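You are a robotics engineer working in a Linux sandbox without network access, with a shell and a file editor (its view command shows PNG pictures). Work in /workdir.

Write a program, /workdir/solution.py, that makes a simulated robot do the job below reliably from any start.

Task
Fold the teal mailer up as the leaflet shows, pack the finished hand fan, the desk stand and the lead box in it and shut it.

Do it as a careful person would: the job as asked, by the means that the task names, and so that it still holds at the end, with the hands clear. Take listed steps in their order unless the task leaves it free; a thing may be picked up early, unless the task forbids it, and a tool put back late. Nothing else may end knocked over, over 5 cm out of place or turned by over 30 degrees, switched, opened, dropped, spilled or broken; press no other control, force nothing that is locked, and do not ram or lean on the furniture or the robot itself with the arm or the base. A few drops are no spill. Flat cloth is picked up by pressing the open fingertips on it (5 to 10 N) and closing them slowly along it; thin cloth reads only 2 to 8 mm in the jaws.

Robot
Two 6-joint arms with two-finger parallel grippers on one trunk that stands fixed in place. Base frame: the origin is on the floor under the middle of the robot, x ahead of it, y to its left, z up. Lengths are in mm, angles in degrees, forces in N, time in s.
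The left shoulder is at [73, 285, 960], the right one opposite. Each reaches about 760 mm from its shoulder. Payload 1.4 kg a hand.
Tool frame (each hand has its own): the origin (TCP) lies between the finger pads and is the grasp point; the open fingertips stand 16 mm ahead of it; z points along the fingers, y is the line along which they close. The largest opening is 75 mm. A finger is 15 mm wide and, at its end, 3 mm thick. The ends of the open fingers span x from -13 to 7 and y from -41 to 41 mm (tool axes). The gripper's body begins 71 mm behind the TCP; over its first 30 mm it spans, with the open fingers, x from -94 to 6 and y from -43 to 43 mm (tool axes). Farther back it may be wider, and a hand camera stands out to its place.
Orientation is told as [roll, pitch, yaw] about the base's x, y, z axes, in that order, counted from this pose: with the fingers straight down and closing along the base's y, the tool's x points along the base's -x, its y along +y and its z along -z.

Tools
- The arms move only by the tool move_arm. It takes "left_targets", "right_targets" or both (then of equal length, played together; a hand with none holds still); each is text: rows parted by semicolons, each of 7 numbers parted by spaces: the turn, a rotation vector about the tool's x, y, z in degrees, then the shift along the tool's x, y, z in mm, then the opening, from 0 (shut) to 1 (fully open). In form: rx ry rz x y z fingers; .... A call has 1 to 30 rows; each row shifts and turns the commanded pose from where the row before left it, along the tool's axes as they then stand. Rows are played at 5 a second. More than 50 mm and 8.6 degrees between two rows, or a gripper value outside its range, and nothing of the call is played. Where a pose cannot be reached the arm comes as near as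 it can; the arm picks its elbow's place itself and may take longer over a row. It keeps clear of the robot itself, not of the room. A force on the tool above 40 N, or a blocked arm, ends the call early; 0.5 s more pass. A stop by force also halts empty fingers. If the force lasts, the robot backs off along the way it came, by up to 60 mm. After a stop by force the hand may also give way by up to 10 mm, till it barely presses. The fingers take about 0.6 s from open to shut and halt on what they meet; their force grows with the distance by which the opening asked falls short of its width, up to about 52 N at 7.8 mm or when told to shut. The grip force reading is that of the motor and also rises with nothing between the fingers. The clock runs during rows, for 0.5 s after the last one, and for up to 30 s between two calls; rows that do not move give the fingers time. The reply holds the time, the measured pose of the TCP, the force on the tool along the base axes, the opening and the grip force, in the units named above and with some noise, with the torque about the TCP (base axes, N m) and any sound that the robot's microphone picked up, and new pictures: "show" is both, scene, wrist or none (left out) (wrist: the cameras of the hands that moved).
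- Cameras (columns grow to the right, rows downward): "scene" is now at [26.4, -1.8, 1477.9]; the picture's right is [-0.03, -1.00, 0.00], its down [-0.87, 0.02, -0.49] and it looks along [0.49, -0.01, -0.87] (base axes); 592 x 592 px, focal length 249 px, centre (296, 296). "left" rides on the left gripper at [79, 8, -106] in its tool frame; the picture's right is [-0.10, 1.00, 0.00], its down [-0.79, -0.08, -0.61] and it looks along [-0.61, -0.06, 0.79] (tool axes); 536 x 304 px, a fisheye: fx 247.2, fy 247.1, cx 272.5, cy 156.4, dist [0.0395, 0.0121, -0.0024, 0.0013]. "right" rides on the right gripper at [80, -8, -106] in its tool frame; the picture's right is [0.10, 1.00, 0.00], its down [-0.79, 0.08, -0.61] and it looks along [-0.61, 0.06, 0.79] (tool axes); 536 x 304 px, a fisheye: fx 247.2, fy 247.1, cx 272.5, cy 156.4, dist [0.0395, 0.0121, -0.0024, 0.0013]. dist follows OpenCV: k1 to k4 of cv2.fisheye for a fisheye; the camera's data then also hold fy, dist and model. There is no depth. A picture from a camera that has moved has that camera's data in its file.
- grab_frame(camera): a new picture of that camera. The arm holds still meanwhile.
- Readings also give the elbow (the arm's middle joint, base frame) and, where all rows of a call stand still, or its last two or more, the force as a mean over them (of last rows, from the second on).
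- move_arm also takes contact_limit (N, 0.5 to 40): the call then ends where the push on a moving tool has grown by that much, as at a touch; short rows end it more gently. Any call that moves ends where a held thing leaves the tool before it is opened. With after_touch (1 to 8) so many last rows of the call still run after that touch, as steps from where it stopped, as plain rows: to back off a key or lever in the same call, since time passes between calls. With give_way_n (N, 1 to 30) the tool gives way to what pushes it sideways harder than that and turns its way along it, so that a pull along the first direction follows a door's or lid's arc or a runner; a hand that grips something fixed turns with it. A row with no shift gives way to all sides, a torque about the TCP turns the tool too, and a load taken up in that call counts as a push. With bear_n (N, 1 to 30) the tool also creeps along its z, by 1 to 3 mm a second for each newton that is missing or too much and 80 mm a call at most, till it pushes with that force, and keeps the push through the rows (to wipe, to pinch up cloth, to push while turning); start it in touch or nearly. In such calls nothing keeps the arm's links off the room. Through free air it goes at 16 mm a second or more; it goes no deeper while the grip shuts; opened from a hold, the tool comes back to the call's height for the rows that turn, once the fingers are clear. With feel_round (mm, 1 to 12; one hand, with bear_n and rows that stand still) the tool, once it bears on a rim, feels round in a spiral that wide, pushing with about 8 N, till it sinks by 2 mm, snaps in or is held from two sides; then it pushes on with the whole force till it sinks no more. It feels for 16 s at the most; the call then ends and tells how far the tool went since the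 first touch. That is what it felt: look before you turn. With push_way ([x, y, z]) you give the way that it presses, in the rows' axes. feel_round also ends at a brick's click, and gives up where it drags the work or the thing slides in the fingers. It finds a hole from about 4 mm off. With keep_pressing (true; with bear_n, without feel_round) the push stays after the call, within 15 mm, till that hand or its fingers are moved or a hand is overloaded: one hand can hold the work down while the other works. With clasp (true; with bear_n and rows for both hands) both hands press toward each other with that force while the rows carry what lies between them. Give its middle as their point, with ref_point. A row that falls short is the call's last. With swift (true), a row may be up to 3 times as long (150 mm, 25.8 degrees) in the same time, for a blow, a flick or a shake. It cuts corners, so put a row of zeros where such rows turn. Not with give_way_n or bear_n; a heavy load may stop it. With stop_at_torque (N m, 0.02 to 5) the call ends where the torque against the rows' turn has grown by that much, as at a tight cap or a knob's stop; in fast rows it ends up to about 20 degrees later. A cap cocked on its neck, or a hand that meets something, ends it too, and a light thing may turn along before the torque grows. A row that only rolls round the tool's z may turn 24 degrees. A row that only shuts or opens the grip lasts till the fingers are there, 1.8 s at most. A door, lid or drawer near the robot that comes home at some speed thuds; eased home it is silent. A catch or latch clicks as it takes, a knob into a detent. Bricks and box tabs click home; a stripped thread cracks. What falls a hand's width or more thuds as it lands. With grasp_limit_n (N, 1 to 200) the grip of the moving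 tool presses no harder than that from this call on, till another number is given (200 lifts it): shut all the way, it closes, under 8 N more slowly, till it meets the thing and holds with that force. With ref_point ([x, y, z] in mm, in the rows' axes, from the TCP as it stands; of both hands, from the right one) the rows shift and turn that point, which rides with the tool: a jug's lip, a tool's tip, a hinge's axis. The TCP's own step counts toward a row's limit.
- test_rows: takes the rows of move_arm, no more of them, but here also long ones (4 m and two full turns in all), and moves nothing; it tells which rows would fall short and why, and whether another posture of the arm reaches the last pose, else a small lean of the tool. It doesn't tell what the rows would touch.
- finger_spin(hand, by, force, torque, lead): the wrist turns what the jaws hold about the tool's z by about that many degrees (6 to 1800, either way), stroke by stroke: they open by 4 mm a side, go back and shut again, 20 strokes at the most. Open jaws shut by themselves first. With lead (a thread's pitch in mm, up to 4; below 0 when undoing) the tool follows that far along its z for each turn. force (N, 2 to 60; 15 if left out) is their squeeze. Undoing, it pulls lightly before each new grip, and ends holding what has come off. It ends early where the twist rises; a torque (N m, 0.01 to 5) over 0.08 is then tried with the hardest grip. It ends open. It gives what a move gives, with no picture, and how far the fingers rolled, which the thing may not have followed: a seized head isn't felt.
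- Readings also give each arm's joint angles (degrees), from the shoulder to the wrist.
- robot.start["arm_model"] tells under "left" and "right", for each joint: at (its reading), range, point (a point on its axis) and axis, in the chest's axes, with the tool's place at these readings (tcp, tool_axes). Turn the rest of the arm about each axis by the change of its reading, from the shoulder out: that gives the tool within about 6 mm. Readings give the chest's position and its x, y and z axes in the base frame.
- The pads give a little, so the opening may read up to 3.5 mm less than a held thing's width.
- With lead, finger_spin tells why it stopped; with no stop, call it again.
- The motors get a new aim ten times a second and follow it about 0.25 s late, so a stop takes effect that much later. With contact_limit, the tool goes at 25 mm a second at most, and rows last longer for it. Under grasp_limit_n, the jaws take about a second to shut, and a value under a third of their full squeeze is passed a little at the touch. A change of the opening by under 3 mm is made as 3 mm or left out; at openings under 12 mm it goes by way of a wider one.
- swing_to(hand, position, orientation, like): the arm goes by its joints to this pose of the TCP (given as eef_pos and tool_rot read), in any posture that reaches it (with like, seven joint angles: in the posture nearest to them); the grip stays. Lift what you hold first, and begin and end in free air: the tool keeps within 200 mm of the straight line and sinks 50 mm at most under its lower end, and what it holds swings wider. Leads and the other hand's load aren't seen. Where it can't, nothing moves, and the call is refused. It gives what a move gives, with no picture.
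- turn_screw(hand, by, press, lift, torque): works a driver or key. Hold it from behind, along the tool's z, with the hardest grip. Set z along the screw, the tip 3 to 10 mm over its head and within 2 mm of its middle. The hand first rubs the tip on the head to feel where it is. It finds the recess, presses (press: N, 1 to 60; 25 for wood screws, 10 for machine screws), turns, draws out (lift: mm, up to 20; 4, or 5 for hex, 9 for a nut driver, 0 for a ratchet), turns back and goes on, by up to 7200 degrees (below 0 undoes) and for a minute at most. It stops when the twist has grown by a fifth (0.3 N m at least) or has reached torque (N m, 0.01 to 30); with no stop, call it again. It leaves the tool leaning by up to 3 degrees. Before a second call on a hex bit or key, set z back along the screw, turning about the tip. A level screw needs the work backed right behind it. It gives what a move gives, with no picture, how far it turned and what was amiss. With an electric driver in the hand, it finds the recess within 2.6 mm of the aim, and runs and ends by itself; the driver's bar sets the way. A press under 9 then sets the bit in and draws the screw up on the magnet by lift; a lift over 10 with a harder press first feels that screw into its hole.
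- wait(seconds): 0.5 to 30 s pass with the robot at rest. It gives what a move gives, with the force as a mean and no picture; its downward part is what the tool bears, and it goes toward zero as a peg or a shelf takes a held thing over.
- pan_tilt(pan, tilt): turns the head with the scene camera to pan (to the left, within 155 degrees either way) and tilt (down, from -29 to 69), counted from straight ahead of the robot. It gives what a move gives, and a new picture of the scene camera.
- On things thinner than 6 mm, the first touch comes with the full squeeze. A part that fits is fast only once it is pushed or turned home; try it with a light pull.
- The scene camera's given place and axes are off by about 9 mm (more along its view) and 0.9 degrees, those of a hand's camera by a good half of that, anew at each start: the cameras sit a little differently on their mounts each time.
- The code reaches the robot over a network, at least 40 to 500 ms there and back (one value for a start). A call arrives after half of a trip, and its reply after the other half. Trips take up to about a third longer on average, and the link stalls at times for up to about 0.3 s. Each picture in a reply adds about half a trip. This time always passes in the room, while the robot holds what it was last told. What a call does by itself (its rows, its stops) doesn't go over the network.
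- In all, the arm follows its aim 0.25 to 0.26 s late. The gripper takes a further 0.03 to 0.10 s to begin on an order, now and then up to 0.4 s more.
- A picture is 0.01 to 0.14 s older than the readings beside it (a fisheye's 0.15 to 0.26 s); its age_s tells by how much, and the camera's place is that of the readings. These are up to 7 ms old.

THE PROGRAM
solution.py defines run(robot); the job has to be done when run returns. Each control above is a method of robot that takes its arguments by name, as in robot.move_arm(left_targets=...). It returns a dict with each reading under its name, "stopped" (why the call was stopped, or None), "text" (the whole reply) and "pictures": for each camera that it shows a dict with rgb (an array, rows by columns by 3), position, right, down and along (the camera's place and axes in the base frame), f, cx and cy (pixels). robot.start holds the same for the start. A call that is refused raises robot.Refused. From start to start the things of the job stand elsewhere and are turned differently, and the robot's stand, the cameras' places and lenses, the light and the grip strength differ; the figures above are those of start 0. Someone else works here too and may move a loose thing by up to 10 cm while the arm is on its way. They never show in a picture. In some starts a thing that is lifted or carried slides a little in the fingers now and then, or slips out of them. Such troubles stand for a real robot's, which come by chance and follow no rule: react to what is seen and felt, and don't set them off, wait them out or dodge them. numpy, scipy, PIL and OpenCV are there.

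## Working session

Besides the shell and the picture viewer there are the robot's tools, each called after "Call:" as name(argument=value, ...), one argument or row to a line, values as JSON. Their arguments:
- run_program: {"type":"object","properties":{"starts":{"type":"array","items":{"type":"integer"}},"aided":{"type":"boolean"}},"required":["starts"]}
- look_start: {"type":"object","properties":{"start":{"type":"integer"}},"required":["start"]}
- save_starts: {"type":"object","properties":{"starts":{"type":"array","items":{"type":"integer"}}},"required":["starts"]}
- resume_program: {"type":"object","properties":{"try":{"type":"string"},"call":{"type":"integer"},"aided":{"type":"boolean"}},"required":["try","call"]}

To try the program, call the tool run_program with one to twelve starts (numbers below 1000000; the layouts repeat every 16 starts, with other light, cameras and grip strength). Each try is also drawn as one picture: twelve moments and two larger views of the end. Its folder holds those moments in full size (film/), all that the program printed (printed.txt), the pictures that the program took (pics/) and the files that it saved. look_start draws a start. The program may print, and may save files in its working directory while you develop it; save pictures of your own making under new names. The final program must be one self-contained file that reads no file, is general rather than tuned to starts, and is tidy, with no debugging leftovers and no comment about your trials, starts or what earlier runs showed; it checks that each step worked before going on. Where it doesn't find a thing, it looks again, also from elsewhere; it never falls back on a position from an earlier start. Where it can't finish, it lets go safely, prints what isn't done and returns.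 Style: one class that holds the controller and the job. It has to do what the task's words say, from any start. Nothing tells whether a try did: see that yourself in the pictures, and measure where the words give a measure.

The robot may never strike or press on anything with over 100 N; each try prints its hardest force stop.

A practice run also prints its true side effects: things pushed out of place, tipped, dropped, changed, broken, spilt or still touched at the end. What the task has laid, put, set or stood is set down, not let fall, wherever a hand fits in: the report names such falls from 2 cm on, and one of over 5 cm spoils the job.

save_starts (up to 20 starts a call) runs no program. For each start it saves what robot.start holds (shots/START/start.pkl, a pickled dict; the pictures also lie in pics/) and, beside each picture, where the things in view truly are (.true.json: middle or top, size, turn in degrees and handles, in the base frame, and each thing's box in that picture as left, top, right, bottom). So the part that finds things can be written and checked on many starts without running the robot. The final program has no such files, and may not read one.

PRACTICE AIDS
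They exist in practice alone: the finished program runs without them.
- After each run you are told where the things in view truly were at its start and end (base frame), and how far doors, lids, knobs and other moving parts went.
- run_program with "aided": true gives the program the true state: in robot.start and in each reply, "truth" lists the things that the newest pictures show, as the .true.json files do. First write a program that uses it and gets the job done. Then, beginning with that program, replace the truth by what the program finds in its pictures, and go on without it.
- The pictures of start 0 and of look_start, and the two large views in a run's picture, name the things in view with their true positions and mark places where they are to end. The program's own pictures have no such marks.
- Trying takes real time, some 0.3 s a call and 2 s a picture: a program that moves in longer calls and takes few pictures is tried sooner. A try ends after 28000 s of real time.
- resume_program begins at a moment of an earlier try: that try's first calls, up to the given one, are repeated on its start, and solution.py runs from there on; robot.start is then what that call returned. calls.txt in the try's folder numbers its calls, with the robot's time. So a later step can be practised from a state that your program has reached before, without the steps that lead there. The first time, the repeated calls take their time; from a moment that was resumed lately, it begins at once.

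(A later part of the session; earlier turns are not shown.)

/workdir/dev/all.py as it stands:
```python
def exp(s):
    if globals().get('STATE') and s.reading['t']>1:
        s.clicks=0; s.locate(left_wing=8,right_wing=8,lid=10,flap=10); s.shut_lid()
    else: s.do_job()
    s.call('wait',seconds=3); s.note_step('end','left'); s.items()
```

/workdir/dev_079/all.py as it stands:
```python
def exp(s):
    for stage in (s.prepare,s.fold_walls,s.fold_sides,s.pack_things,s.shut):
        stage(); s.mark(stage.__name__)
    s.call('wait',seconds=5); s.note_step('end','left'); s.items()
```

```bash
cd /workdir; ls; wc -l dev/g*.py dev/dbg.py dev/all.py dev/mock.py
```

```text
dev
dev_079
dev_bak_073
pics
runs
shots
solution.py
start0
view
   331 dev/g0.py
   390 dev/g1.py
   253 dev/g2.py
   191 dev/g3.py
   238 dev/g4.py
   185 dev/g5.py
   133 dev/g6.py
    90 dev/g7.py
    16 dev/geo.py
    93 dev/dbg.py
     5 dev/all.py
    50 dev/mock.py
  1975 total
```

```bash
cd /workdir; cat dev/g0.py dev/g1.py
```

```text
"""Fold the teal mailer, pack the fan, the desk stand and the lead box in it, and shut it.

Lengths are in mm and angles in degrees.  The box frame has its origin on the table under the
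middle of the mailer's floor, x toward the lid, y to the left and z up.
"""
import contextlib
import itertools
import math
import re

import cv2
import numpy as np
from scipy.ndimage import map_coordinates
from scipy.spatial.transform import Rotation

HANDS = ('left', 'right')
SIDE = {'left': 1, 'right': -1}
OTHER = {'left': 'right', 'right': 'left'}
X, Y, Z = np.eye(3)
TIP, OUTER_TIP = (0, 0, 16), (0, 37.5, 16)                   # spots of the left tool
HAND_CORNERS = np.array([(-95, -45, -50), (-95, 45, -50), (105, 0, -106), (-73, 0, -150)])
BODY = (875, 900), (168, 115)                                # how far ahead the robot's trunk ends, by height
DOWN = np.diag([-1.0, 1.0, -1.0])
CHEST = np.array([60, 0, 960.0])
TABLE = 740.0
CARD = 3.0
FRONT_CREASE = np.array([-64, 0, 1.5])

JOINT_RANGE = np.array([[-148, 173], [-88, 118], [2, 175], [-88, 88], [2, 178], [-118, 118]], float)
STIFFNESS = np.radians([75, 75, 75, 14, 12, 10])            # N m per degree
FRICTION = np.array([[0.27, 0.2, 0.15, 1.1, 0.75, 0.9],      # degrees that a moving joint trails,
                     [0, 0.26, 0.32, 1.0, 0, 0]])           # and how that grows with its load
SAG = np.array([0, 0.17, -0.09, 0.75, 0.6, 1.9])            # of the links below their motors, degrees per N m
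PLAY = np.array([0.48, 0.1, 0.12, 0.52, 0.5, 0.71])          # the share of a motor's lag that its link adds

# One half of the flat blank's outline, from the thumb notch round to the middle of the tuck flap.
OUTLINE = [(-128.3, 10), (-128.3, 109.8), (-125.8, 109.8), (-125.8, 144), (-112, 170), (-70, 170),
           (-65.5, 170), (-65.5, 179.5), (-61.5, 179.5), (-59, 249), (59, 249), (61.5, 179.5),
           (65.5, 179.5), (65.5, 170), (70, 170), (112, 170), (125.8, 144), (125.8, 109.8),
           (129, 109.8), (129, 101.7), (133, 101.7), (137.5, 116), (147, 131), (165, 147.5),
           (185, 158), (228, 158), (249, 101.7), (253.7, 101.7), (253.7, 98), (297, 98), (308, 93),
           (312, 83), (312, 0)]
BLANK = np.array(OUTLINE + [(x, -y) for x, y in OUTLINE[-2::-1]], float)

FAN, STAND, LEAD_BOX = 'hand fan', 'desk stand', 'lead box'
TAKER = {FAN: 'left', STAND: 'right', LEAD_BOX: 'right'}
WIDTH = {FAN: 42, STAND: 36, LEAD_BOX: 36}                   # where they are held
SQUEEZE = {FAN: 35, STAND: 18, LEAD_BOX: 18}
BERTH = {FAN: (-17, 0), STAND: (42, 47), LEAD_BOX: (42, -47)}    # their places in the box
LIFT = 42                                                    # how high they are carried over the table

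CELL = 4.0                                                   # of the maps of the table
GROUND = np.stack(np.broadcast_arrays(np.arange(-60, 980, CELL)[:, None], np.arange(-700, 700, CELL), TABLE), -1)


class Failed(Exception):
    """A step of the job could not be done."""


def vec(*values):
    return np.array(values, float)


def unit(v):
    return np.asarray(v, float) / np.linalg.norm(v)


def turn(axis, degrees):
    return Rotation.from_rotvec(unit(axis) * math.radians(degrees)).as_matrix()


def from_rotvec(degrees):
    return Rotation.from_rotvec(np.radians(degrees)).as_matrix()


def to_rotvec(matrix):
    return np.degrees(Rotation.from_matrix(matrix).as_rotvec())


def sind(degrees):
    return math.sin(math.radians(degrees))


def cosd(degrees):
    return math.cos(math.radians(degrees))


def between(a, b, share):
    """The pose that lies this share of the way from one pose (place, axes) to another."""
    return a[0] + share * (b[0] - a[0]), a[1] @ from_rotvec(share * to_rotvec(a[1].T @ b[1]))


def apart(a, b):
    """The distance and the angle between two poses."""
    return vec(np.linalg.norm(b[0] - a[0]), np.linalg.norm(to_rotvec(a[1].T @ b[1])))


def off_trunk(p, R):
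    """How far a hand at this pose is in front of the robot's trunk."""
    x, _, z = (p + HAND_CORNERS @ R.T).T
    return (x - np.interp(z, *BODY)).min()


def as_rows(path):
    """The text of the rows that lead through poses (place, axes, opening) from the first one on."""
    steps = ((*to_rotvec(a[1].T @ b[1]), *(b[0] - a[0]) @ a[1], b[2]) for a, b in zip(path, path[1:]))
    return '; '.join(' '.join(f'{value:.3f}' for value in step) for step in steps)


def leaning(out, near=0.0, yaw=0.0):
    """The left tool's axes when it leans outward and toward the robot, with its camera turned outward."""
    return from_rotvec(vec(-out, -near, 0)) @ turn(Z, -yaw) @ DOWN


def forward(hand, q):
    """The TCP's place and axes at these six joint angles, and the Jacobian there (m, rad)."""
    s = SIDE[hand]
    points = np.array([[60, 0, 960], [80, 0, 960], [80, 0, 1224], [325, 0, 1284], [399, 0, 1284],
                       [399, 0, 1284]], float) + 300 * s * Y
    axes = np.array([-s * Z, Y, Y, Y, s * Z, -s * X])
    turns = from_rotvec(axes * (q - vec(0, 0, 90, 0, 90, 0))[:, None])
    R, p = np.eye(3), np.zeros(3)
    for i in range(6):
        shift = points[i] - turns[i] @ points[i]
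        points[i], axes[i] = R @ points[i] + p, R @ axes[i]
        p, R = R @ shift + p, R @ turns[i]
    p = R @ vec(565.3, 300 * s, 1240) + p
    return p, R @ np.column_stack([-Z, Y, X]), np.vstack([np.cross(axes, p - points).T / 1000, axes.T])


def inverse(hand, p, R):
    """The six joint angles for a pose of the TCP, or None where it is out of reach."""
    s = SIDE[hand]
    wrist = p - 166.3 * R[:, 2] - 44 * R[:, 0] - vec(60, 300 * s, 960)
    yaw = math.atan2(wrist[1], wrist[0])
    ahead, across = vec(math.cos(yaw), math.sin(yaw), 0), vec(-math.sin(yaw), math.cos(yaw), 0)
    pitch = math.atan2(-R[2, 2], R[:, 2] @ ahead)
    link = ahead * math.cos(pitch) - Z * math.sin(pitch)
    reach, height = (wrist - 74 * link) @ ahead - 20, (wrist - 74 * link)[2]
    upper, fore, span = 264.0, math.hypot(245, 60), math.hypot(reach, height)
    if not upper - fore < span < upper + fore:
        return None
    lift = math.atan2(height, reach) + math.acos((upper ** 2 + span ** 2 - fore ** 2) / (2 * upper * span))
    slope = math.atan2(height - upper * math.sin(lift), reach - upper * math.cos(lift)) - math.atan2(60, 245)
    level = np.cross(across, link)
    roll = math.atan2(R[:, 0] @ np.cross(R[:, 2], level), R[:, 0] @ level)
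    swing = math.asin(np.clip(R[:, 2] @ across, -1, 1))
    bend = (pitch + slope + math.pi) % (2 * math.pi) - math.pi
    return np.degrees([-s * yaw, math.pi / 2 - lift, lift - slope, bend, math.pi / 2 + s * swing, -s * roll])


def slack(hand, p, R):
    """How many degrees the nearest joint is from the end of its range at a pose."""
    q = inverse(hand, p, R)
    if q is None:
        return -99.0
    return float(min((q - JOINT_RANGE[:, 0]).min(), (JOINT_RANGE[:, 1] - q).min(), q[2] - 22))


def within_reach(hand, p, R):
    """This pose, or the nearest one that the arm reaches by leaning the tool about its fingertips."""
    across = np.cross(Z, p - vec(60, 300 * SIDE[hand], 0))
    for lean in sorted(range(-40, 41, 2), key=abs):
        leaned = turn(across, lean) @ R
        place = p + 16 * (R - leaned)[:, 2]
        if slack(hand, place, leaned) > 3:
            return place, leaned
    raise Failed(f'the {hand} hand cannot reach {np.round(p)}')


def project(picture, place, axes, points):
    """Pixels of points for a camera at this place, with these axes (right, down, along)."""
    d = (points - place) @ axes
    if 'dist' not in picture:
        return d[..., :2] / np.maximum(d[..., 2:], 1.0) * picture['f'] + vec(picture['cx'], picture['cy'])
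    r = np.hypot(d[..., 0], d[..., 1]) + 1e-9
    t = np.arctan2(r, d[..., 2])
    bent = t * np.polyval([*picture['dist'][::-1], 1], np.minimum(t, 1.5) ** 2)
    return d[..., :2] * (bent / r)[..., None] * vec(picture['f'], picture['fy']) + vec(picture['cx'], picture['cy'])


def sample(image, pixels):
    return map_coordinates(image, [pixels[..., 1] - 0.5, pixels[..., 0] - 0.5], order=1, cval=np.nan)


def colours(picture):
    """How teal, how bright and how blue each pixel is."""
    r, g, b = np.moveaxis(cv2.GaussianBlur(picture['rgb'].astype(np.float32), (0, 0), 0.7), -1, 0)
    return (g - r) / (g + r + 20), (r + g + b) / 3, (b - g) / (b + g + 20)


def camera_axes(picture):
    u, _, v = np.linalg.svd(np.column_stack([picture['right'], picture['down'], picture['along']]))
    return u @ v


def along_polygon(corners, spacing):
    """Points along a polygon's longer sides, and the sides' directions there."""
    points, ways = [], []
    for a, b in zip(corners[:-1], corners[1:]):
        count = int(np.linalg.norm(b - a) / spacing - 0.4)
        points += [a + (b - a) * (i + 0.5) / count for i in range(count)]
        ways += [unit(b - a)] * max(count, 0)
    return np.array(points), np.array(ways)


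def prism(outline, low=0.0, high=CARD):
    return np.array([(x, y, z) for z in (low, high) for x, y in outline], float)


def block(x0, x1, y0, y1, low=0.0, high=CARD):
    return prism([(x0, y0), (x1, y0), (x1, y1), (x0, y1)], low, high)


def panel_list():
    """Each panel's name, the panel that it hangs on, a point of its crease, the crease's axis and its shape."""
    flap = [(253.7, 98), (297, 98), (308, 93), (312, 83)]
    ear = prism([(67, 109.8), (125.8, 109.8), (125.8, 144), (112, 170), (67, 170)])
    wing = prism([(133, 101.7), (137.5, 116), (147, 131), (165, 147.5), (185, 158), (228, 158), (249, 101.7)])
    panels = [('floor', None, (64, 0), Y, block(-64, 64, -113.3, 113.3)),
              ('front', 'floor', (-64, 0), Y, block(-128.3, -64, -109.8, 109.8)),
              ('back', 'floor', (64, 0), -Y, block(64, 129, -109.8, 109.8)),
              ('lid', 'back', (129, 0), -Y, block(129, 253.7, -101.7, 101.7)),
              ('flap', 'lid', (253.7, 0), -Y, prism(flap + [(x, -y) for x, y in flap[::-1]]))]
    for hand, s in SIDE.items():
        panels += [(f'{hand}_{name}', parent, (0, s * y), s * X, shape * (1, s, 1)) for name, parent, y, shape in (
            ('front_ear', 'front', 109.8, ear * (-1, 1, 1)), ('back_ear', 'back', 109.8, ear),
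            ('outer', 'floor', 113.3, block(-65.5, 65.5, 113.3, 178.3)),
            ('top', hand + '_outer', 178.3, block(-61.5, 61.5, 178.3, 185)),
            ('inner', hand + '_top', 185, block(-60, 60, 185, 249)), ('wing', 'lid', 101.7, wing))]
    return panels


PANELS = panel_list()

# The things as convex solids; the fan's x points to the end of its handle.
SHAPES = {FAN: [prism([(35 * cosd(a) - 52.5, 35 * sind(a)) for a in range(0, 360, 30)], 0, 44)]
          + [block(x, x + 36, -21, 21, 0, 28) for x in (-20.5, 15.5, 51.5)],
          STAND: [block(-34, 34, -19, 19), block(-25, 25, -18, 18, 0, 26)],
          LEAD_BOX: [block(-37.5, 37.5, -18, 18, 0, 22)]}


def folded(angles):
    """The mailer's panels in the box frame; the floor's angle tips it about the back wall's crease."""
    frames, solids = {None: (np.zeros(3), np.eye(3))}, []
    turns = from_rotvec([axis * angles.get(name, 0.0) for name, _, _, axis, _ in PANELS])
    for (name, parent, crease, _, shape), T in zip(PANELS, turns):
        (p, R), crease = frames[parent], vec(*crease, CARD / 2)
        p, R = frames[name] = p + R @ (crease - T @ crease), R @ T
        solids.append(shape @ R.T + p)
    return solids


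def placed(solids, place, axes):
    return [solid @ axes.T + place for solid in solids]


def paint(outlines, shape):
    """A mask of the convex hulls of these sets of (column, row) points."""
    mask = np.zeros(shape, np.uint8)
    for outline in outlines:
        points = np.round((np.clip(outline, -3000, 3000) - 0.5) * 16).astype(np.int32)
        cv2.fillConvexPoly(mask, cv2.convexHull(points), 1, shift=4)
    return mask


def grown(mask, cells):
    """A mask widened by so many cells, or narrowed where that is below zero."""
    disc = cv2.getStructuringElement(cv2.MORPH_ELLIPSE, (2 * abs(round(cells)) + 1,) * 2)
    return (cv2.dilate if cells > 0 else cv2.erode)(mask.astype(np.uint8), disc) > 0


def footprint(solids):
    """The cells of the table's map that lie under these solids."""
    return paint([(solid - GROUND[0, 0])[:, 1::-1] / CELL + 0.5 for solid in solids], GROUND.shape[:2]) > 0


def stencil(solids, yaw):
    """The footprint of solids round the origin, as a kernel for the table's map."""
    half = int(max(np.abs(solid[:, :2]).max() for solid in solids) * 1.42 / CELL) + 6
    outlines = [solid[:, 1::-1] / CELL + half + 0.5 for solid in placed(solids, 0, turn(Z, yaw))]
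    return paint(outlines, (2 * half + 1,) * 2).astype(np.float32)


def best_match(ground, solids, yaws):
    """The score, place and yaw at which solids best cover what is marked on a map, and nothing round it is."""
    best = (-1.0,)
    for yaw in yaws:
        shape = stencil(solids, yaw)
        score = cv2.filter2D(ground.astype(np.float32), -1, (1.5 * shape - 0.5 * grown(shape, 4)) / shape.sum(),
                             borderType=cv2.BORDER_CONSTANT)
        best = max(best, (score.max(), score.argmax(), yaw))
    return best[0], GROUND.reshape(-1, 3)[best[1]].copy(), float(best[2])


def fit_shape(picture, colour, solids, guess, spread, ignore=None):
    """The parameters at which solids(parameters) cover what has this colour in a picture.

    Also gives the share of the shape that shows in that colour, and the share that is belied.
    """
    fine, coarse = (3, 1) if picture['name'] == 'scene' else (1, 2)
    share, known = picture[colour]
    pixels = project(picture, *picture['view'], np.vstack(solids(guess)))
    size = np.array(known.shape[::-1])
    low = np.clip(pixels.min(0) - 28 * coarse, 0, size - 8).astype(int)
    count = np.maximum((np.minimum(pixels.max(0) + 28 * coarse, size) - low) // coarse, 4).astype(int)
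    window = np.s_[low[1]:low[1] + count[1] * coarse, low[0]:low[0] + count[0] * coarse]

    def shrunk(image):
        return cv2.resize(image.astype(np.float32), tuple(count), interpolation=cv2.INTER_AREA)

    def drawn(x):
        parts = solids(x)
        points = (project(picture, *picture['view'], np.vstack(parts)) - low) * fine
        return shrunk(paint(np.split(points, np.cumsum([len(p) for p in parts[:-1]])), count[::-1] * coarse * fine))

    share, known = shrunk(share[window]), shrunk((known if ignore is None else known & ~ignore)[window])
    x = guess
    for blur in (8, 8, 6, 6, 4, 4, 3, 2, 1.5, 1, 1):
        def misses(image):
            return cv2.GaussianBlur(image * known, (0, 0), blur)[::int(blur), ::int(blur)].ravel() * int(blur)

        now, steps = drawn(x), np.diag(spread * (0.06 + 0.03 * blur))
        slope = np.array([misses(drawn(x + step) - drawn(x - step)) for step in steps]) / (0.12 + 0.06 * blur)
        change = np.linalg.solve(slope @ slope.T + 2 * np.eye(len(x)), slope @ misses(share - now) + 2 * (guess - x) / spread)
        x = x + spread * change / max(1.0, np.abs(change).max())
    now = drawn(x)
    near = grown(now > 0.5, 6)
< truncated lines 329-464 >
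... of reach.*?\(row (\d+):.*?short by ([\d.]+) mm and ([\d.]+)', reply['text'])
            ended = re.findall(r'stopped in row (\d+)', reply['text']) or [row for _, row, _, _ in short]
            last = min([last] + [first + max(int(row), 1) for row in ended])
            for hand, path in paths.items():
                self.command[hand] = path[last][:2]
            for hand, _, *missing in short:
                row = apart(paths[hand][last - 1], paths[hand][last]) * (1, 3)
                share = vec(*missing) * (1, 3) @ row / (row @ row + 1e-6)
                self.command[hand] = between(paths[hand][last], paths[hand][last - 1], min(share, 1))
                self.goal[hand] = self.pose(hand)
            if reply['stopped']:
                self.resume(aims)
            if reply['stopped'] or short:
                break
        return reply, numbers[last - 1]

    def resume(self, moved):
        """After a stop, the robot commands the measured poses; a hand that holds the work presses again."""
        self.command = {hand: self.read_pose(hand) for hand in HANDS}
        for hand in HANDS:
            if hand in moved:
                self.goal[hand] = self.pose(hand)
                self.push[hand], self.trim[hand], self.heading[hand] = np.zeros(3), np.zeros(6), np.zeros(6)
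            elif self.push[hand].any():
                push = self.push[hand]
                self.play({hand: [self.aim(hand, *self.goal[hand], self.opening[hand], push * t) for t in (0.3, 0.7, 1)]})

    def settle(self, *hands, within=1.5, tries=3, most=2.0):
        """Take out what is left of the joints' lag; a wrist joint is led by so many degrees at the most."""
        for _ in range(tries):
            late = [hand for hand in hands if apart(self.pose(hand), self.goal[hand])[0] > within]
            if not late:
                return
            for hand in late:
                lag = self.joints_for(hand, *self.goal[hand]) - self.read_joints(hand)
                far = np.abs(lag) > vec(0.08, 0.08, 0.1, 0.2, 0.2, 0.4)
                onward = far & (lag * self.heading[hand] > 0.9 * np.abs(lag))
                limit = vec(2, 2, 2, most, most, most)
                self.trim[hand] = np.clip(self.trim[hand] + np.where(onward, lag, 0), -limit, limit)
                self.heading[hand] = np.where(far, np.sign(lag), self.heading[hand])
            self.move(**{hand: [()] for hand in late})

    # ------------------------------------------------------------------ frames

    def axes(self):
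        return turn(Z, self.yaw)

    def to_base(self, point):
        return self.origin + np.asarray(point, float) @ self.axes().T

    def to_box(self, point):
        return (point - self.origin) @ self.axes()

    def at(self, point, R, opening=None, push=(0, 0, 0), spot=(0, 0, 16)):
        """The waypoint that puts a spot of the tool at a point of the box frame."""
        R = self.axes() @ R
        return self.to_base(point) - R @ vec(*spot), R, opening, self.axes() @ vec(*push)

    def where(self, hand, spot=(0, 0, 16)):
        p, R = self.pose(hand)
        return self.to_box(p + R @ vec(*spot))

    # ------------------------------------------------------------------ the cameras

    def shot(self, camera, reply=None):
        """A picture, with the camera's calibrated place and axes added to it."""
        reply = reply or self.call('grab_frame', camera=camera)
        picture = dict(reply['pictures'][camera], name=camera)
        picture['teal'], picture['bright'], picture['blue'] = colours(picture)
        place, axes = vec(*picture['position']), camera_axes(picture)
        if camera == 'scene':
            picture['view'] = self.head or (place, axes)
        else:
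            (p, R), q = self.read_pose(camera), self.read_joints(camera)
            told = None if self.push[camera].any() else inverse(camera, *self.command[camera])
            picture['lag'] = self.trail(camera, q) if told is None else np.clip(told - q, -2.4, 2.4)
            picture['joints'], picture['mount'] = q, (R.T @ (place - p), R.T @ axes)
            picture['view'] = self.hand_view(picture, self.error[camera])
        if camera in self.table_colour:
            self.classify(picture)
        return picture

    def hand_view(self, picture, error):
        p, R = self.true_pose(picture['name'], picture['joints'], error, picture['lag'])
        return p + R @ (picture['mount'][0] + error[10:13]), R @ from_rotvec(error[13:]) @ picture['mount'][1]

    def find_blank(self, picture):
        """Place the flat blank by laying its shape over the teal on the table."""
        teal = self.ground_map(picture, (picture['teal'] > 0.12) & (picture['blue'] < 0.09))
        score, self.origin, self.yaw = best_match(teal, folded({}), range(-70, 71, 2))
        return score > 0.7

    def fit_blank(self, picture):
        """The camera's place and axes in the box frame, from the flat blank's outline.

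        Also gives the weight matrix of that estimate; None where too little of the outline shows.
        """
        points, ways = along_polygon(np.c_[BLANK, np.full(len(BLANK), CARD)], 6)
        outward = np.cross(Z, ways)
        place, axes = self.to_box(picture['view'][0]), self.axes().T @ picture['view'][1]
        spread = vec(20, 20, 20, 5, 5, 5) if picture['name'] != 'scene' else vec(15, 15, 15, 2, 2, 2)

        def pixels(x, p):
            return project(picture, place + x[:3], from_rotvec(x[3:]) @ axes, p)

        x = np.zeros(6)
        for reach in (30, 25, 20, 12, 8, 5, 4, 3) if picture['name'] != 'scene' else (8, 5, 3, 3):
            uv = pixels(x, points)
            normal = (pixels(x, points + ways) - uv)[:, ::-1] * vec(1, -1)
            normal /= np.linalg.norm(normal, axis=1)[:, None]
            normal *= np.sign(np.sum(normal * (pixels(x, points + outward) - uv), 1))[:, None]
            s = np.arange(-reach - 3, reach + 3.1, 0.5)
            line = uv[:, None] + s[None, :, None] * normal[:, None]
            teal, bright = sample(picture['teal'], line), sample(picture['bright'], line)
            border = (teal[:, :-12] > 0.13) & (teal[:, 12:] < 0.04) & (bright[:, 12:] > 0.9 * bright[:, :-12])
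            drop = np.nan_to_num(np.where(border, teal[:, 4:-8] - teal[:, 8:-4], 0))
            drop *= np.exp(-0.5 * (s[6:-6] / reach) ** 2)
            good = drop.max(1) > 0.03
            if good.sum() < 40:
                return None
            first = drop.argmax(1)[good]
            across = np.take_along_axis(teal[good], first[:, None] + np.arange(13), 1)
            share = np.clip((across - across[:, -1:]) / (across[:, :1] - across[:, -1:]), 0, 1).sum(1)
            found = uv[good] + (s[first] + 0.5 * share - 0.25)[:, None] * normal[good]
            prior = (reach / 3 / spread) ** 2
            for _ in range(4):
                miss = np.array([np.sum((pixels(x + 0.01 * d, points[good]) - found) * normal[good], 1)
                                 for d in np.vstack([np.zeros(6), np.eye(6)])])
                slope, weight = (miss[1:] - miss[0]) / 0.01, 1 / (1 + (4 * miss[0] / reach) ** 2)
                information = (slope * weight) @ slope.T + np.diag(prior)
                x = x - np.linalg.solve(information, slope @ (weight * miss[0]) + prior * x)
        if np.median(np.abs(miss[0])) > 0.8:
            return None
        return place + x[:3], from_rotvec(x[3:]) @ axes, information

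    @staticmethod
    def find_fingertips(pictures):
        """The pixels of the two open fingertips: the ends of what is dark in all of the pictures."""
        green = np.percentile([p['rgb'][..., 1] for p in pictures], 70, axis=0).astype(np.float32)
        green = cv2.resize(cv2.GaussianBlur(green, (0, 0), 0.6), None, fx=4, fy=4, interpolation=cv2.INTER_CUBIC)
        tips = []
        for sign in (-1, 1):
            u, v = np.round(4 * project(pictures[0], *pictures[0]['mount'], vec(7, 39 * sign, 16))).astype(int)
            window = green[v - 100:v + 200, u - 130:u + 130]
            dark = window < (np.percentile(window, 3) + np.percentile(window, 65)) / 2
            _, labels = cv2.connectedComponents(dark.astype(np.uint8))
            finger = np.bincount(labels[-1][labels[-1] > 0], minlength=1).argmax()
            rows, columns = np.nonzero((labels == finger) & dark)
            if not len(rows) or rows.min() == 0:
                return None
            tips.append(vec(columns[rows < rows.min() + 6].mean() + 0.5 + u - 130, rows.min() + v - 100) / 4)
        return np.array(tips)

    def solve_calibration(self, sights, tips):
        """Fit both arms' misreadings, their cameras' mounts and the blank's place to the sights."""
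        spread = vec(0.7, 0.4, 0.4, 3, 1.6, 1.8, 1.6, 1.6, 1.6, 0.35, 4, 4.5, 5, 0.5, 0.4, 0.4)
        usual = vec(0, 0.16, 0.06, 0.96, 0, 0, -0.7, 0, -1.4, -1, 0, 0, 0, 0, 0, 0)
        weights = []
        for picture, fit in sights:
            loose = np.diag(vec(7, 7, 8, 0.7, 0.7, 0.7) ** 2)
            if picture['name'] != 'scene':
                J = forward(picture['name'], picture['joints'])[2]
                lever = np.cross(J[3:].T, (picture['view'][0] - forward(picture['name'], picture['joints'])[0]) / 1000).T
                J = np.vstack([self.axes().T @ (J[:3] + lever) * 17.45, self.axes().T @ J[3:]]) * vec(.05, .07, .06, .35, .22, .25)
                loose = J @ J.T + np.diag(vec(0.4, 0.4, 0.4, 0.05, 0.05, 0.05) ** 2)
            weights.append(np.linalg.cholesky(np.linalg.inv(np.linalg.inv(fit[2]) + loose)).T)

        def misses(x):
            errors = {'left': x[:16], 'right': x[16:32]}
            origin, axes = vec(x[32], x[33], TABLE), turn(Z, x[34])
            out = []
            for (picture, fit), weight in zip(sights, weights):
                hand = picture['name']
                place, view = picture['view'] if hand == 'scene' else self.hand_view(picture, errors[hand])
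                out.append(weight @ np.r_[(place - origin) @ axes - fit[0], to_rotvec(axes.T @ view @ fit[1].T)])
            for hand, error in errors.items():
                home = forward(hand, inverse(hand, vec(350, 320 * SIDE[hand], 850), DOWN))[2][:3] * 17.45
                out.append((error - usual + np.r_[np.zeros(6), home @ error[:6], np.zeros(7)]) / spread)
                if tips[hand] is not None:
                    picture = next(p for p, _ in sights if p['name'] == hand)
                    place, view = picture['mount'][0] + error[10:13], from_rotvec(error[13:]) @ picture['mount'][1]
                    out.append((project(picture, place, view, np.array([[7, -39, 16], [7, 39, 16]])) - tips[hand]).ravel() / 0.5)
            return np.concatenate(out)

        x = np.r_[self.error['left'], self.error['right'], self.origin[:2], self.yaw]
        for _ in range(4):
            miss = misses(x)
            slope = np.array([misses(x + 0.01 * d) - miss for d in np.eye(len(x))]) / 0.01
            trust = 1 / (1 + (miss / 4) ** 2) if _ > 0 else 1
            x = x - np.linalg.solve((slope * trust) @ slope.T, slope @ (trust * miss))
        self.error = {'left': x[:16], 'right': x[16:32]}
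        self.origin, self.yaw = vec(x[32], x[33], TABLE), x[34]
        return misses(x)

    @staticmethod
    def round_blank(picture, fit):
        """The colours of the table just outside the flat blank."""
        points, ways = along_polygon(np.c_[BLANK, np.zeros(len(BLANK))], 10)
        pixels = project(picture, *fit[:2], points + 22 * np.cross(Z, ways))
        found = np.nan_to_num([sample(layer.astype(float), pixels) for layer in np.moveaxis(picture['rgb'], -1, 0)]).T
        return found[(found[:, 0] > 1.05 * found[:, 2]) & (found[:, 0] > 70)]

    def park(self, *hands):
        self.move(**{hand: [(vec(240, 430 * SIDE[hand], 960), DOWN, 1.0, np.zeros(3))] for hand in hands}, step=45)

    def view_poses(self, hand, count=8):
        """Poses, as unlike each other as can be, from which a hand's camera sees most of the flat blank."""
        picture, mirror, poses = self.shot(hand), vec(1, SIDE[hand], 1), []
        outline = self.to_base(along_polygon(np.c_[BLANK, np.zeros(len(BLANK))], 12)[0])
        for x, y, *lean in itertools.product((350, 440, 530), (40, 220), (0, 30, 60), (-15, 10, 35), (-30, 20, 70)):
            R = leaning(*lean) * mirror * mirror[:, None]
            p = vec(x, y, TABLE + 125) * mirror
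            pixels = project(picture, p + R @ picture['mount'][0], R @ picture['mount'][1], outline)
            if (slack(hand, p, R) > 12 and ((p + HAND_CORNERS @ R.T).min(0) > (215, -999, TABLE + 80)).all()
                    and ((pixels > 10) & (pixels < (526, 294))).all(1).mean() > 0.5):
                poses.append((inverse(hand, p, R) * (2, 2, 1.5, 1, 1, 0.6), p, R))
        chosen = poses[len(poses) // 2:][:1]
        while len(chosen) < min(count, len(poses)):
            chosen.append(max(poses, key=lambda pose: min(np.linalg.norm(pose[0] - other[0]) for other in chosen)))
        return [pose[1:] for pose in sorted(chosen, key=lambda pose: pose[0][5])]

    def sight_blank(self):
        """A scene picture that shows the flat blank, and the camera's place as it follows from the blank's outline."""
        self.head = None
        for pan, tilt in ((0, 58), (0, 66), (20, 55), (-20, 55)):
            picture = self.shot('scene', self.call('pan_tilt', pan=pan, tilt=tilt))
            fit = self.find_blank(picture) and self.fit_blank(picture)
            if fit:
                return picture, fit
        raise Failed('the mailer was not found')

    def calibrate(self):
        """Use the flat blank as the target that calibrates the arms and all three cameras.

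        Tells whether it has lain still meanwhile.
        """
        sights, tips = [self.sight_blank()], {}
        for hand in HANDS:
            pictures = []
            for p, R in self.view_poses(hand):
                self.travel(hand, (p, R, 1.0), (p, R), step=45)
                pictures.append(self.shot(hand))
            self.rise(hand)
            self.park(hand)
            tips[hand] = self.find_fingertips(pictures)
            fits = [(picture, fit) for picture in pictures for fit in [self.fit_blank(picture)] if fit]
            if len(fits) < 2:
                return False
            sights += fits
        miss = self.solve_calibration(sights, tips)
        self.head = self.to_base(sights[0][1][0]), self.axes() @ sights[0][1][1]
        self.goal = {hand: self.pose(hand) for hand in HANDS}
        for camera in ('scene', *HANDS):
            self.table_colour[camera] = np.median(np.vstack([self.round_blank(*s) for s in sights if s[0]['name'] == camera]), 0)
        self.debug('calibrated', ''.join(p['name'][0] for p, _ in sights), np.round(np.std(miss), 2), np.round(np.abs(miss).max(), 2), self.origin, self.yaw)
        again = self.fit_blank(self.shot('scene'))
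        self.debug('again', again and apart(again, sights[0][1]))
        return bool(again) and apart(again, sights[0][1])[0] < 14
```

```bash
cd /workdir; sed -n 325,331p dev/g0.py; sed -n 1,140p dev/g1.py
```

```text
        change = np.linalg.solve(slope @ slope.T + 2 * np.eye(len(x)), slope @ misses(share - now) + 2 * (guess - x) / spread)
        x = x + spread * change / max(1.0, np.abs(change).max())
    now = drawn(x)
    near = grown(now > 0.5, 6)
    return x, (now * known * share).sum() / (now.sum() + 1), (np.abs(now - share) * known)[near].sum() / (now.sum() + 1)


class MailerJob:
    def __init__(self, robot):
        self.robot = robot
        self.reading = robot.start
        self.command = {hand: self.read_pose(hand) for hand in HANDS}
        self.goal = dict(self.command)
        self.opening = {hand: min(1.0, self.reading[hand + '_opening'] / 75) for hand in HANDS}
        self.heading = {hand: np.zeros(6) for hand in HANDS}
        self.push = {hand: np.zeros(3) for hand in HANDS}
        self.trim = {hand: np.zeros(6) for hand in HANDS}
        self.error = {hand: np.zeros(16) for hand in HANDS}
        self.origin, self.yaw, self.angles = vec(350, 0, TABLE), 0.0, {}
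        self.places, self.packed, self.awkward, self.table_colour = {}, [], set(), {}
        self.head = self.other_teal = self.free = self.work = self.far = self.first = None
        self.held = self.grip = self.carried = self.seat = None
        self.clicks = 0

    # ------------------------------------------------------------------ the arms

    def call(self, control, **arguments):
        reply = getattr(self.robot, control)(**arguments)
        if 'left_eef_pos' in reply:
            self.reading = reply
        self.clicks += reply['text'].count('click')
        return reply

    def read_pose(self, hand):
        angles = Rotation.from_euler('xyz', self.reading[hand + '_tool_rot'], degrees=True)
        return vec(*self.reading[hand + '_eef_pos']), angles.as_matrix() @ DOWN

    def read_joints(self, hand):
        q = inverse(hand, *self.read_pose(hand))
        return np.delete(vec(*self.reading[hand + '_joint angles']), 2) if q is None else q

    @staticmethod
    def weight_torque(hand, q):
        """The torque that a kilogram at the hand's middle puts on each joint."""
        _, R, J = forward(hand, q)
        return -9.81 * (J[2] + np.cross(J[3:].T, R @ vec(-0.04, 0, -0.11))[:, 2])

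    def trail(self, hand, q):
        """By how much friction holds each joint back from its command."""
        return (FRICTION[0] + FRICTION[1] * np.abs(self.weight_torque(hand, q))) * self.heading[hand]

    def misreading(self, hand, q, error, lag):
        """By how much the joints truly stand off their readings."""
        return error[:6] + SAG * self.weight_torque(hand, q) - PLAY * lag

    def true_pose(self, hand, q, error, lag):
        """Where the TCP is at these readings; the error holds the joints' offsets and the shoulder's."""
        p, R, _ = forward(hand, q + self.misreading(hand, q, error, lag))
        tilt = turn(Y, error[9])
        return CHEST + tilt @ (p - CHEST) + error[6:9], tilt @ R

    def pose(self, hand):
        q = self.read_joints(hand)
        return self.true_pose(hand, q, self.error[hand], self.trail(hand, q))

    def joints_for(self, hand, p, R):
        """The readings at which the TCP truly has this pose."""
        error, tilt = self.error[hand], turn(Y, -self.error[hand][9])
        q = inverse(hand, *within_reach(hand, CHEST + tilt @ (p - error[6:9] - CHEST), tilt @ R))
        return q - self.misreading(hand, q, error, self.trail(hand, q))

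    def swing(self, hand, p, R):
        """Go to a pose through free air, which also makes the commanded pose known."""
        self.heading[hand] = np.sign(self.joints_for(hand, p, R) - self.read_joints(hand))
        q = self.joints_for(hand, p, R)
        self.command[hand] = forward(hand, q + self.trail(hand, q))[:2]
        angles = Rotation.from_matrix(self.command[hand][1] @ DOWN).as_euler('xyz', degrees=True)
        self.call('swing_to', hand=hand, position=self.command[hand][0].tolist(), orientation=angles.tolist(),
                  like=np.insert(q, 2, 0).tolist())
        self.goal[hand], self.push[hand], self.trim[hand] = (p, R), np.zeros(3), np.zeros(6)

    def move(self, left=None, right=None, step=25.0, **options):
        """Take one hand or both through waypoints (place, axes, opening, force on the work).

        What a waypoint leaves out stays as it is.  Each joint is led by what friction and the
        force will hold it back.
        """
        ways = {}
        for hand, way in (('left', left), ('right', right)):
            if way is not None:
                ways[hand] = [(*self.goal[hand], self.opening[hand], self.push[hand])]
                for point in way:
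                    point = (*point, None, None, None, None)[:4]
                    ways[hand].append(tuple(old if new is None else new for old, new in zip(ways[hand][-1], point)))
        rows = {hand: [] for hand in ways}
        for i in range(1, max(map(len, ways.values()))):
            legs = {hand: (way[min(i, len(way)) - 1], way[min(i, len(way) - 1)]) for hand, way in ways.items()}
            count = max(1, *(((apart(a, b) + (2.5 * np.linalg.norm(b[3] - a[3]), 0)) / (step, 6.5)).max() for a, b in legs.values()))
            for hand, (a, b) in legs.items():
                rows[hand] += [(*between(a, b, t), b[2], a[3] + t * (b[3] - a[3]))
                               for t in np.linspace(0, 1, math.ceil(count - 1e-6) + 1)[1:]]
        for hand, way in ways.items():
            if apart(way[0], way[-1])[0] > 45:
                self.trim[hand] = np.zeros(6)
            if not way[1][3].any():
                self.goal[hand] = self.pose(hand)
        total, first = len(next(iter(rows.values()))), 0
        while first < total:
            reply, played = self.play({hand: [self.aim(hand, *row) for row in rows[hand][first:first + 24]] for hand in ways},
                                      **options)
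            if reply['stopped'] and (self.carried or 'left the tool' not in reply['stopped']):
                break
            first += played
        return reply

    def aim(self, hand, p, R, opening, push):
        """The pose to command so that the hand comes to (p, R) and pushes with this force."""
        change = self.joints_for(hand, p, R) - self.joints_for(hand, *self.goal[hand])
        self.heading[hand] = np.clip(self.heading[hand] + change / 0.15, -1, 1)
        q = self.joints_for(hand, p, R)
        arm = forward(hand, q)[2].T @ np.vstack([np.eye(3), np.cross(R[:, 2] * 0.016, np.eye(3)).T])
        self.goal[hand], self.opening[hand], self.push[hand] = (p, R), opening, push
        q = q + self.trail(hand, q) + arm @ push / STIFFNESS + self.trim[hand]
        p, R, _ = forward(hand, np.clip(q, JOINT_RANGE[:, 0] + 1, JOINT_RANGE[:, 1] - 1))
        return p - X * min(0, off_trunk(p, R)), R, opening

    def play(self, aims, **options):
        """Send commanded poses as rows, dividing those that are too long; also tells how many were played."""
        paths, numbers = {hand: [self.command[hand]] for hand in aims}, []
        for number, poses in enumerate(zip(*aims.values()), 1):
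            legs = [(path, path[-1], pose) for path, pose in zip(paths.values(), poses)]
            parts = math.ceil(max(1, *((apart(a, b) / (48, 8.4)).max() for _, a, b in legs)))
            numbers += [number] * parts
            for path, a, b in legs:
                path += [(*between(a, b, (k + 1) / parts), b[2]) for k in range(parts)]
        for first in range(0, len(numbers), 30):
            last = min(first + 30, len(numbers))
            reply = self.call('move_arm', **{hand + '_targets': as_rows(path[first:last + 1]) for hand, path in paths.items()},
                              **options)
            short = re.findall(r'(left|right) hand out of reach.*?\(row (\d+):.*?short by ([\d.]+) mm and ([\d.]+)', reply['text'])
            ended = re.findall(r'stopped in row (\d+)', reply['text']) or [row for _, row, _, _ in short]
            last = min([last] + [first + max(int(row), 1) for row in ended])
            for hand, path in paths.items():
                self.command[hand] = path[last][:2]
            for hand, _, *missing in short:
                row = apart(paths[hand][last - 1], paths[hand][last]) * (1, 3)
                share = vec(*missing) * (1, 3) @ row / (row @ row + 1e-6)
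```

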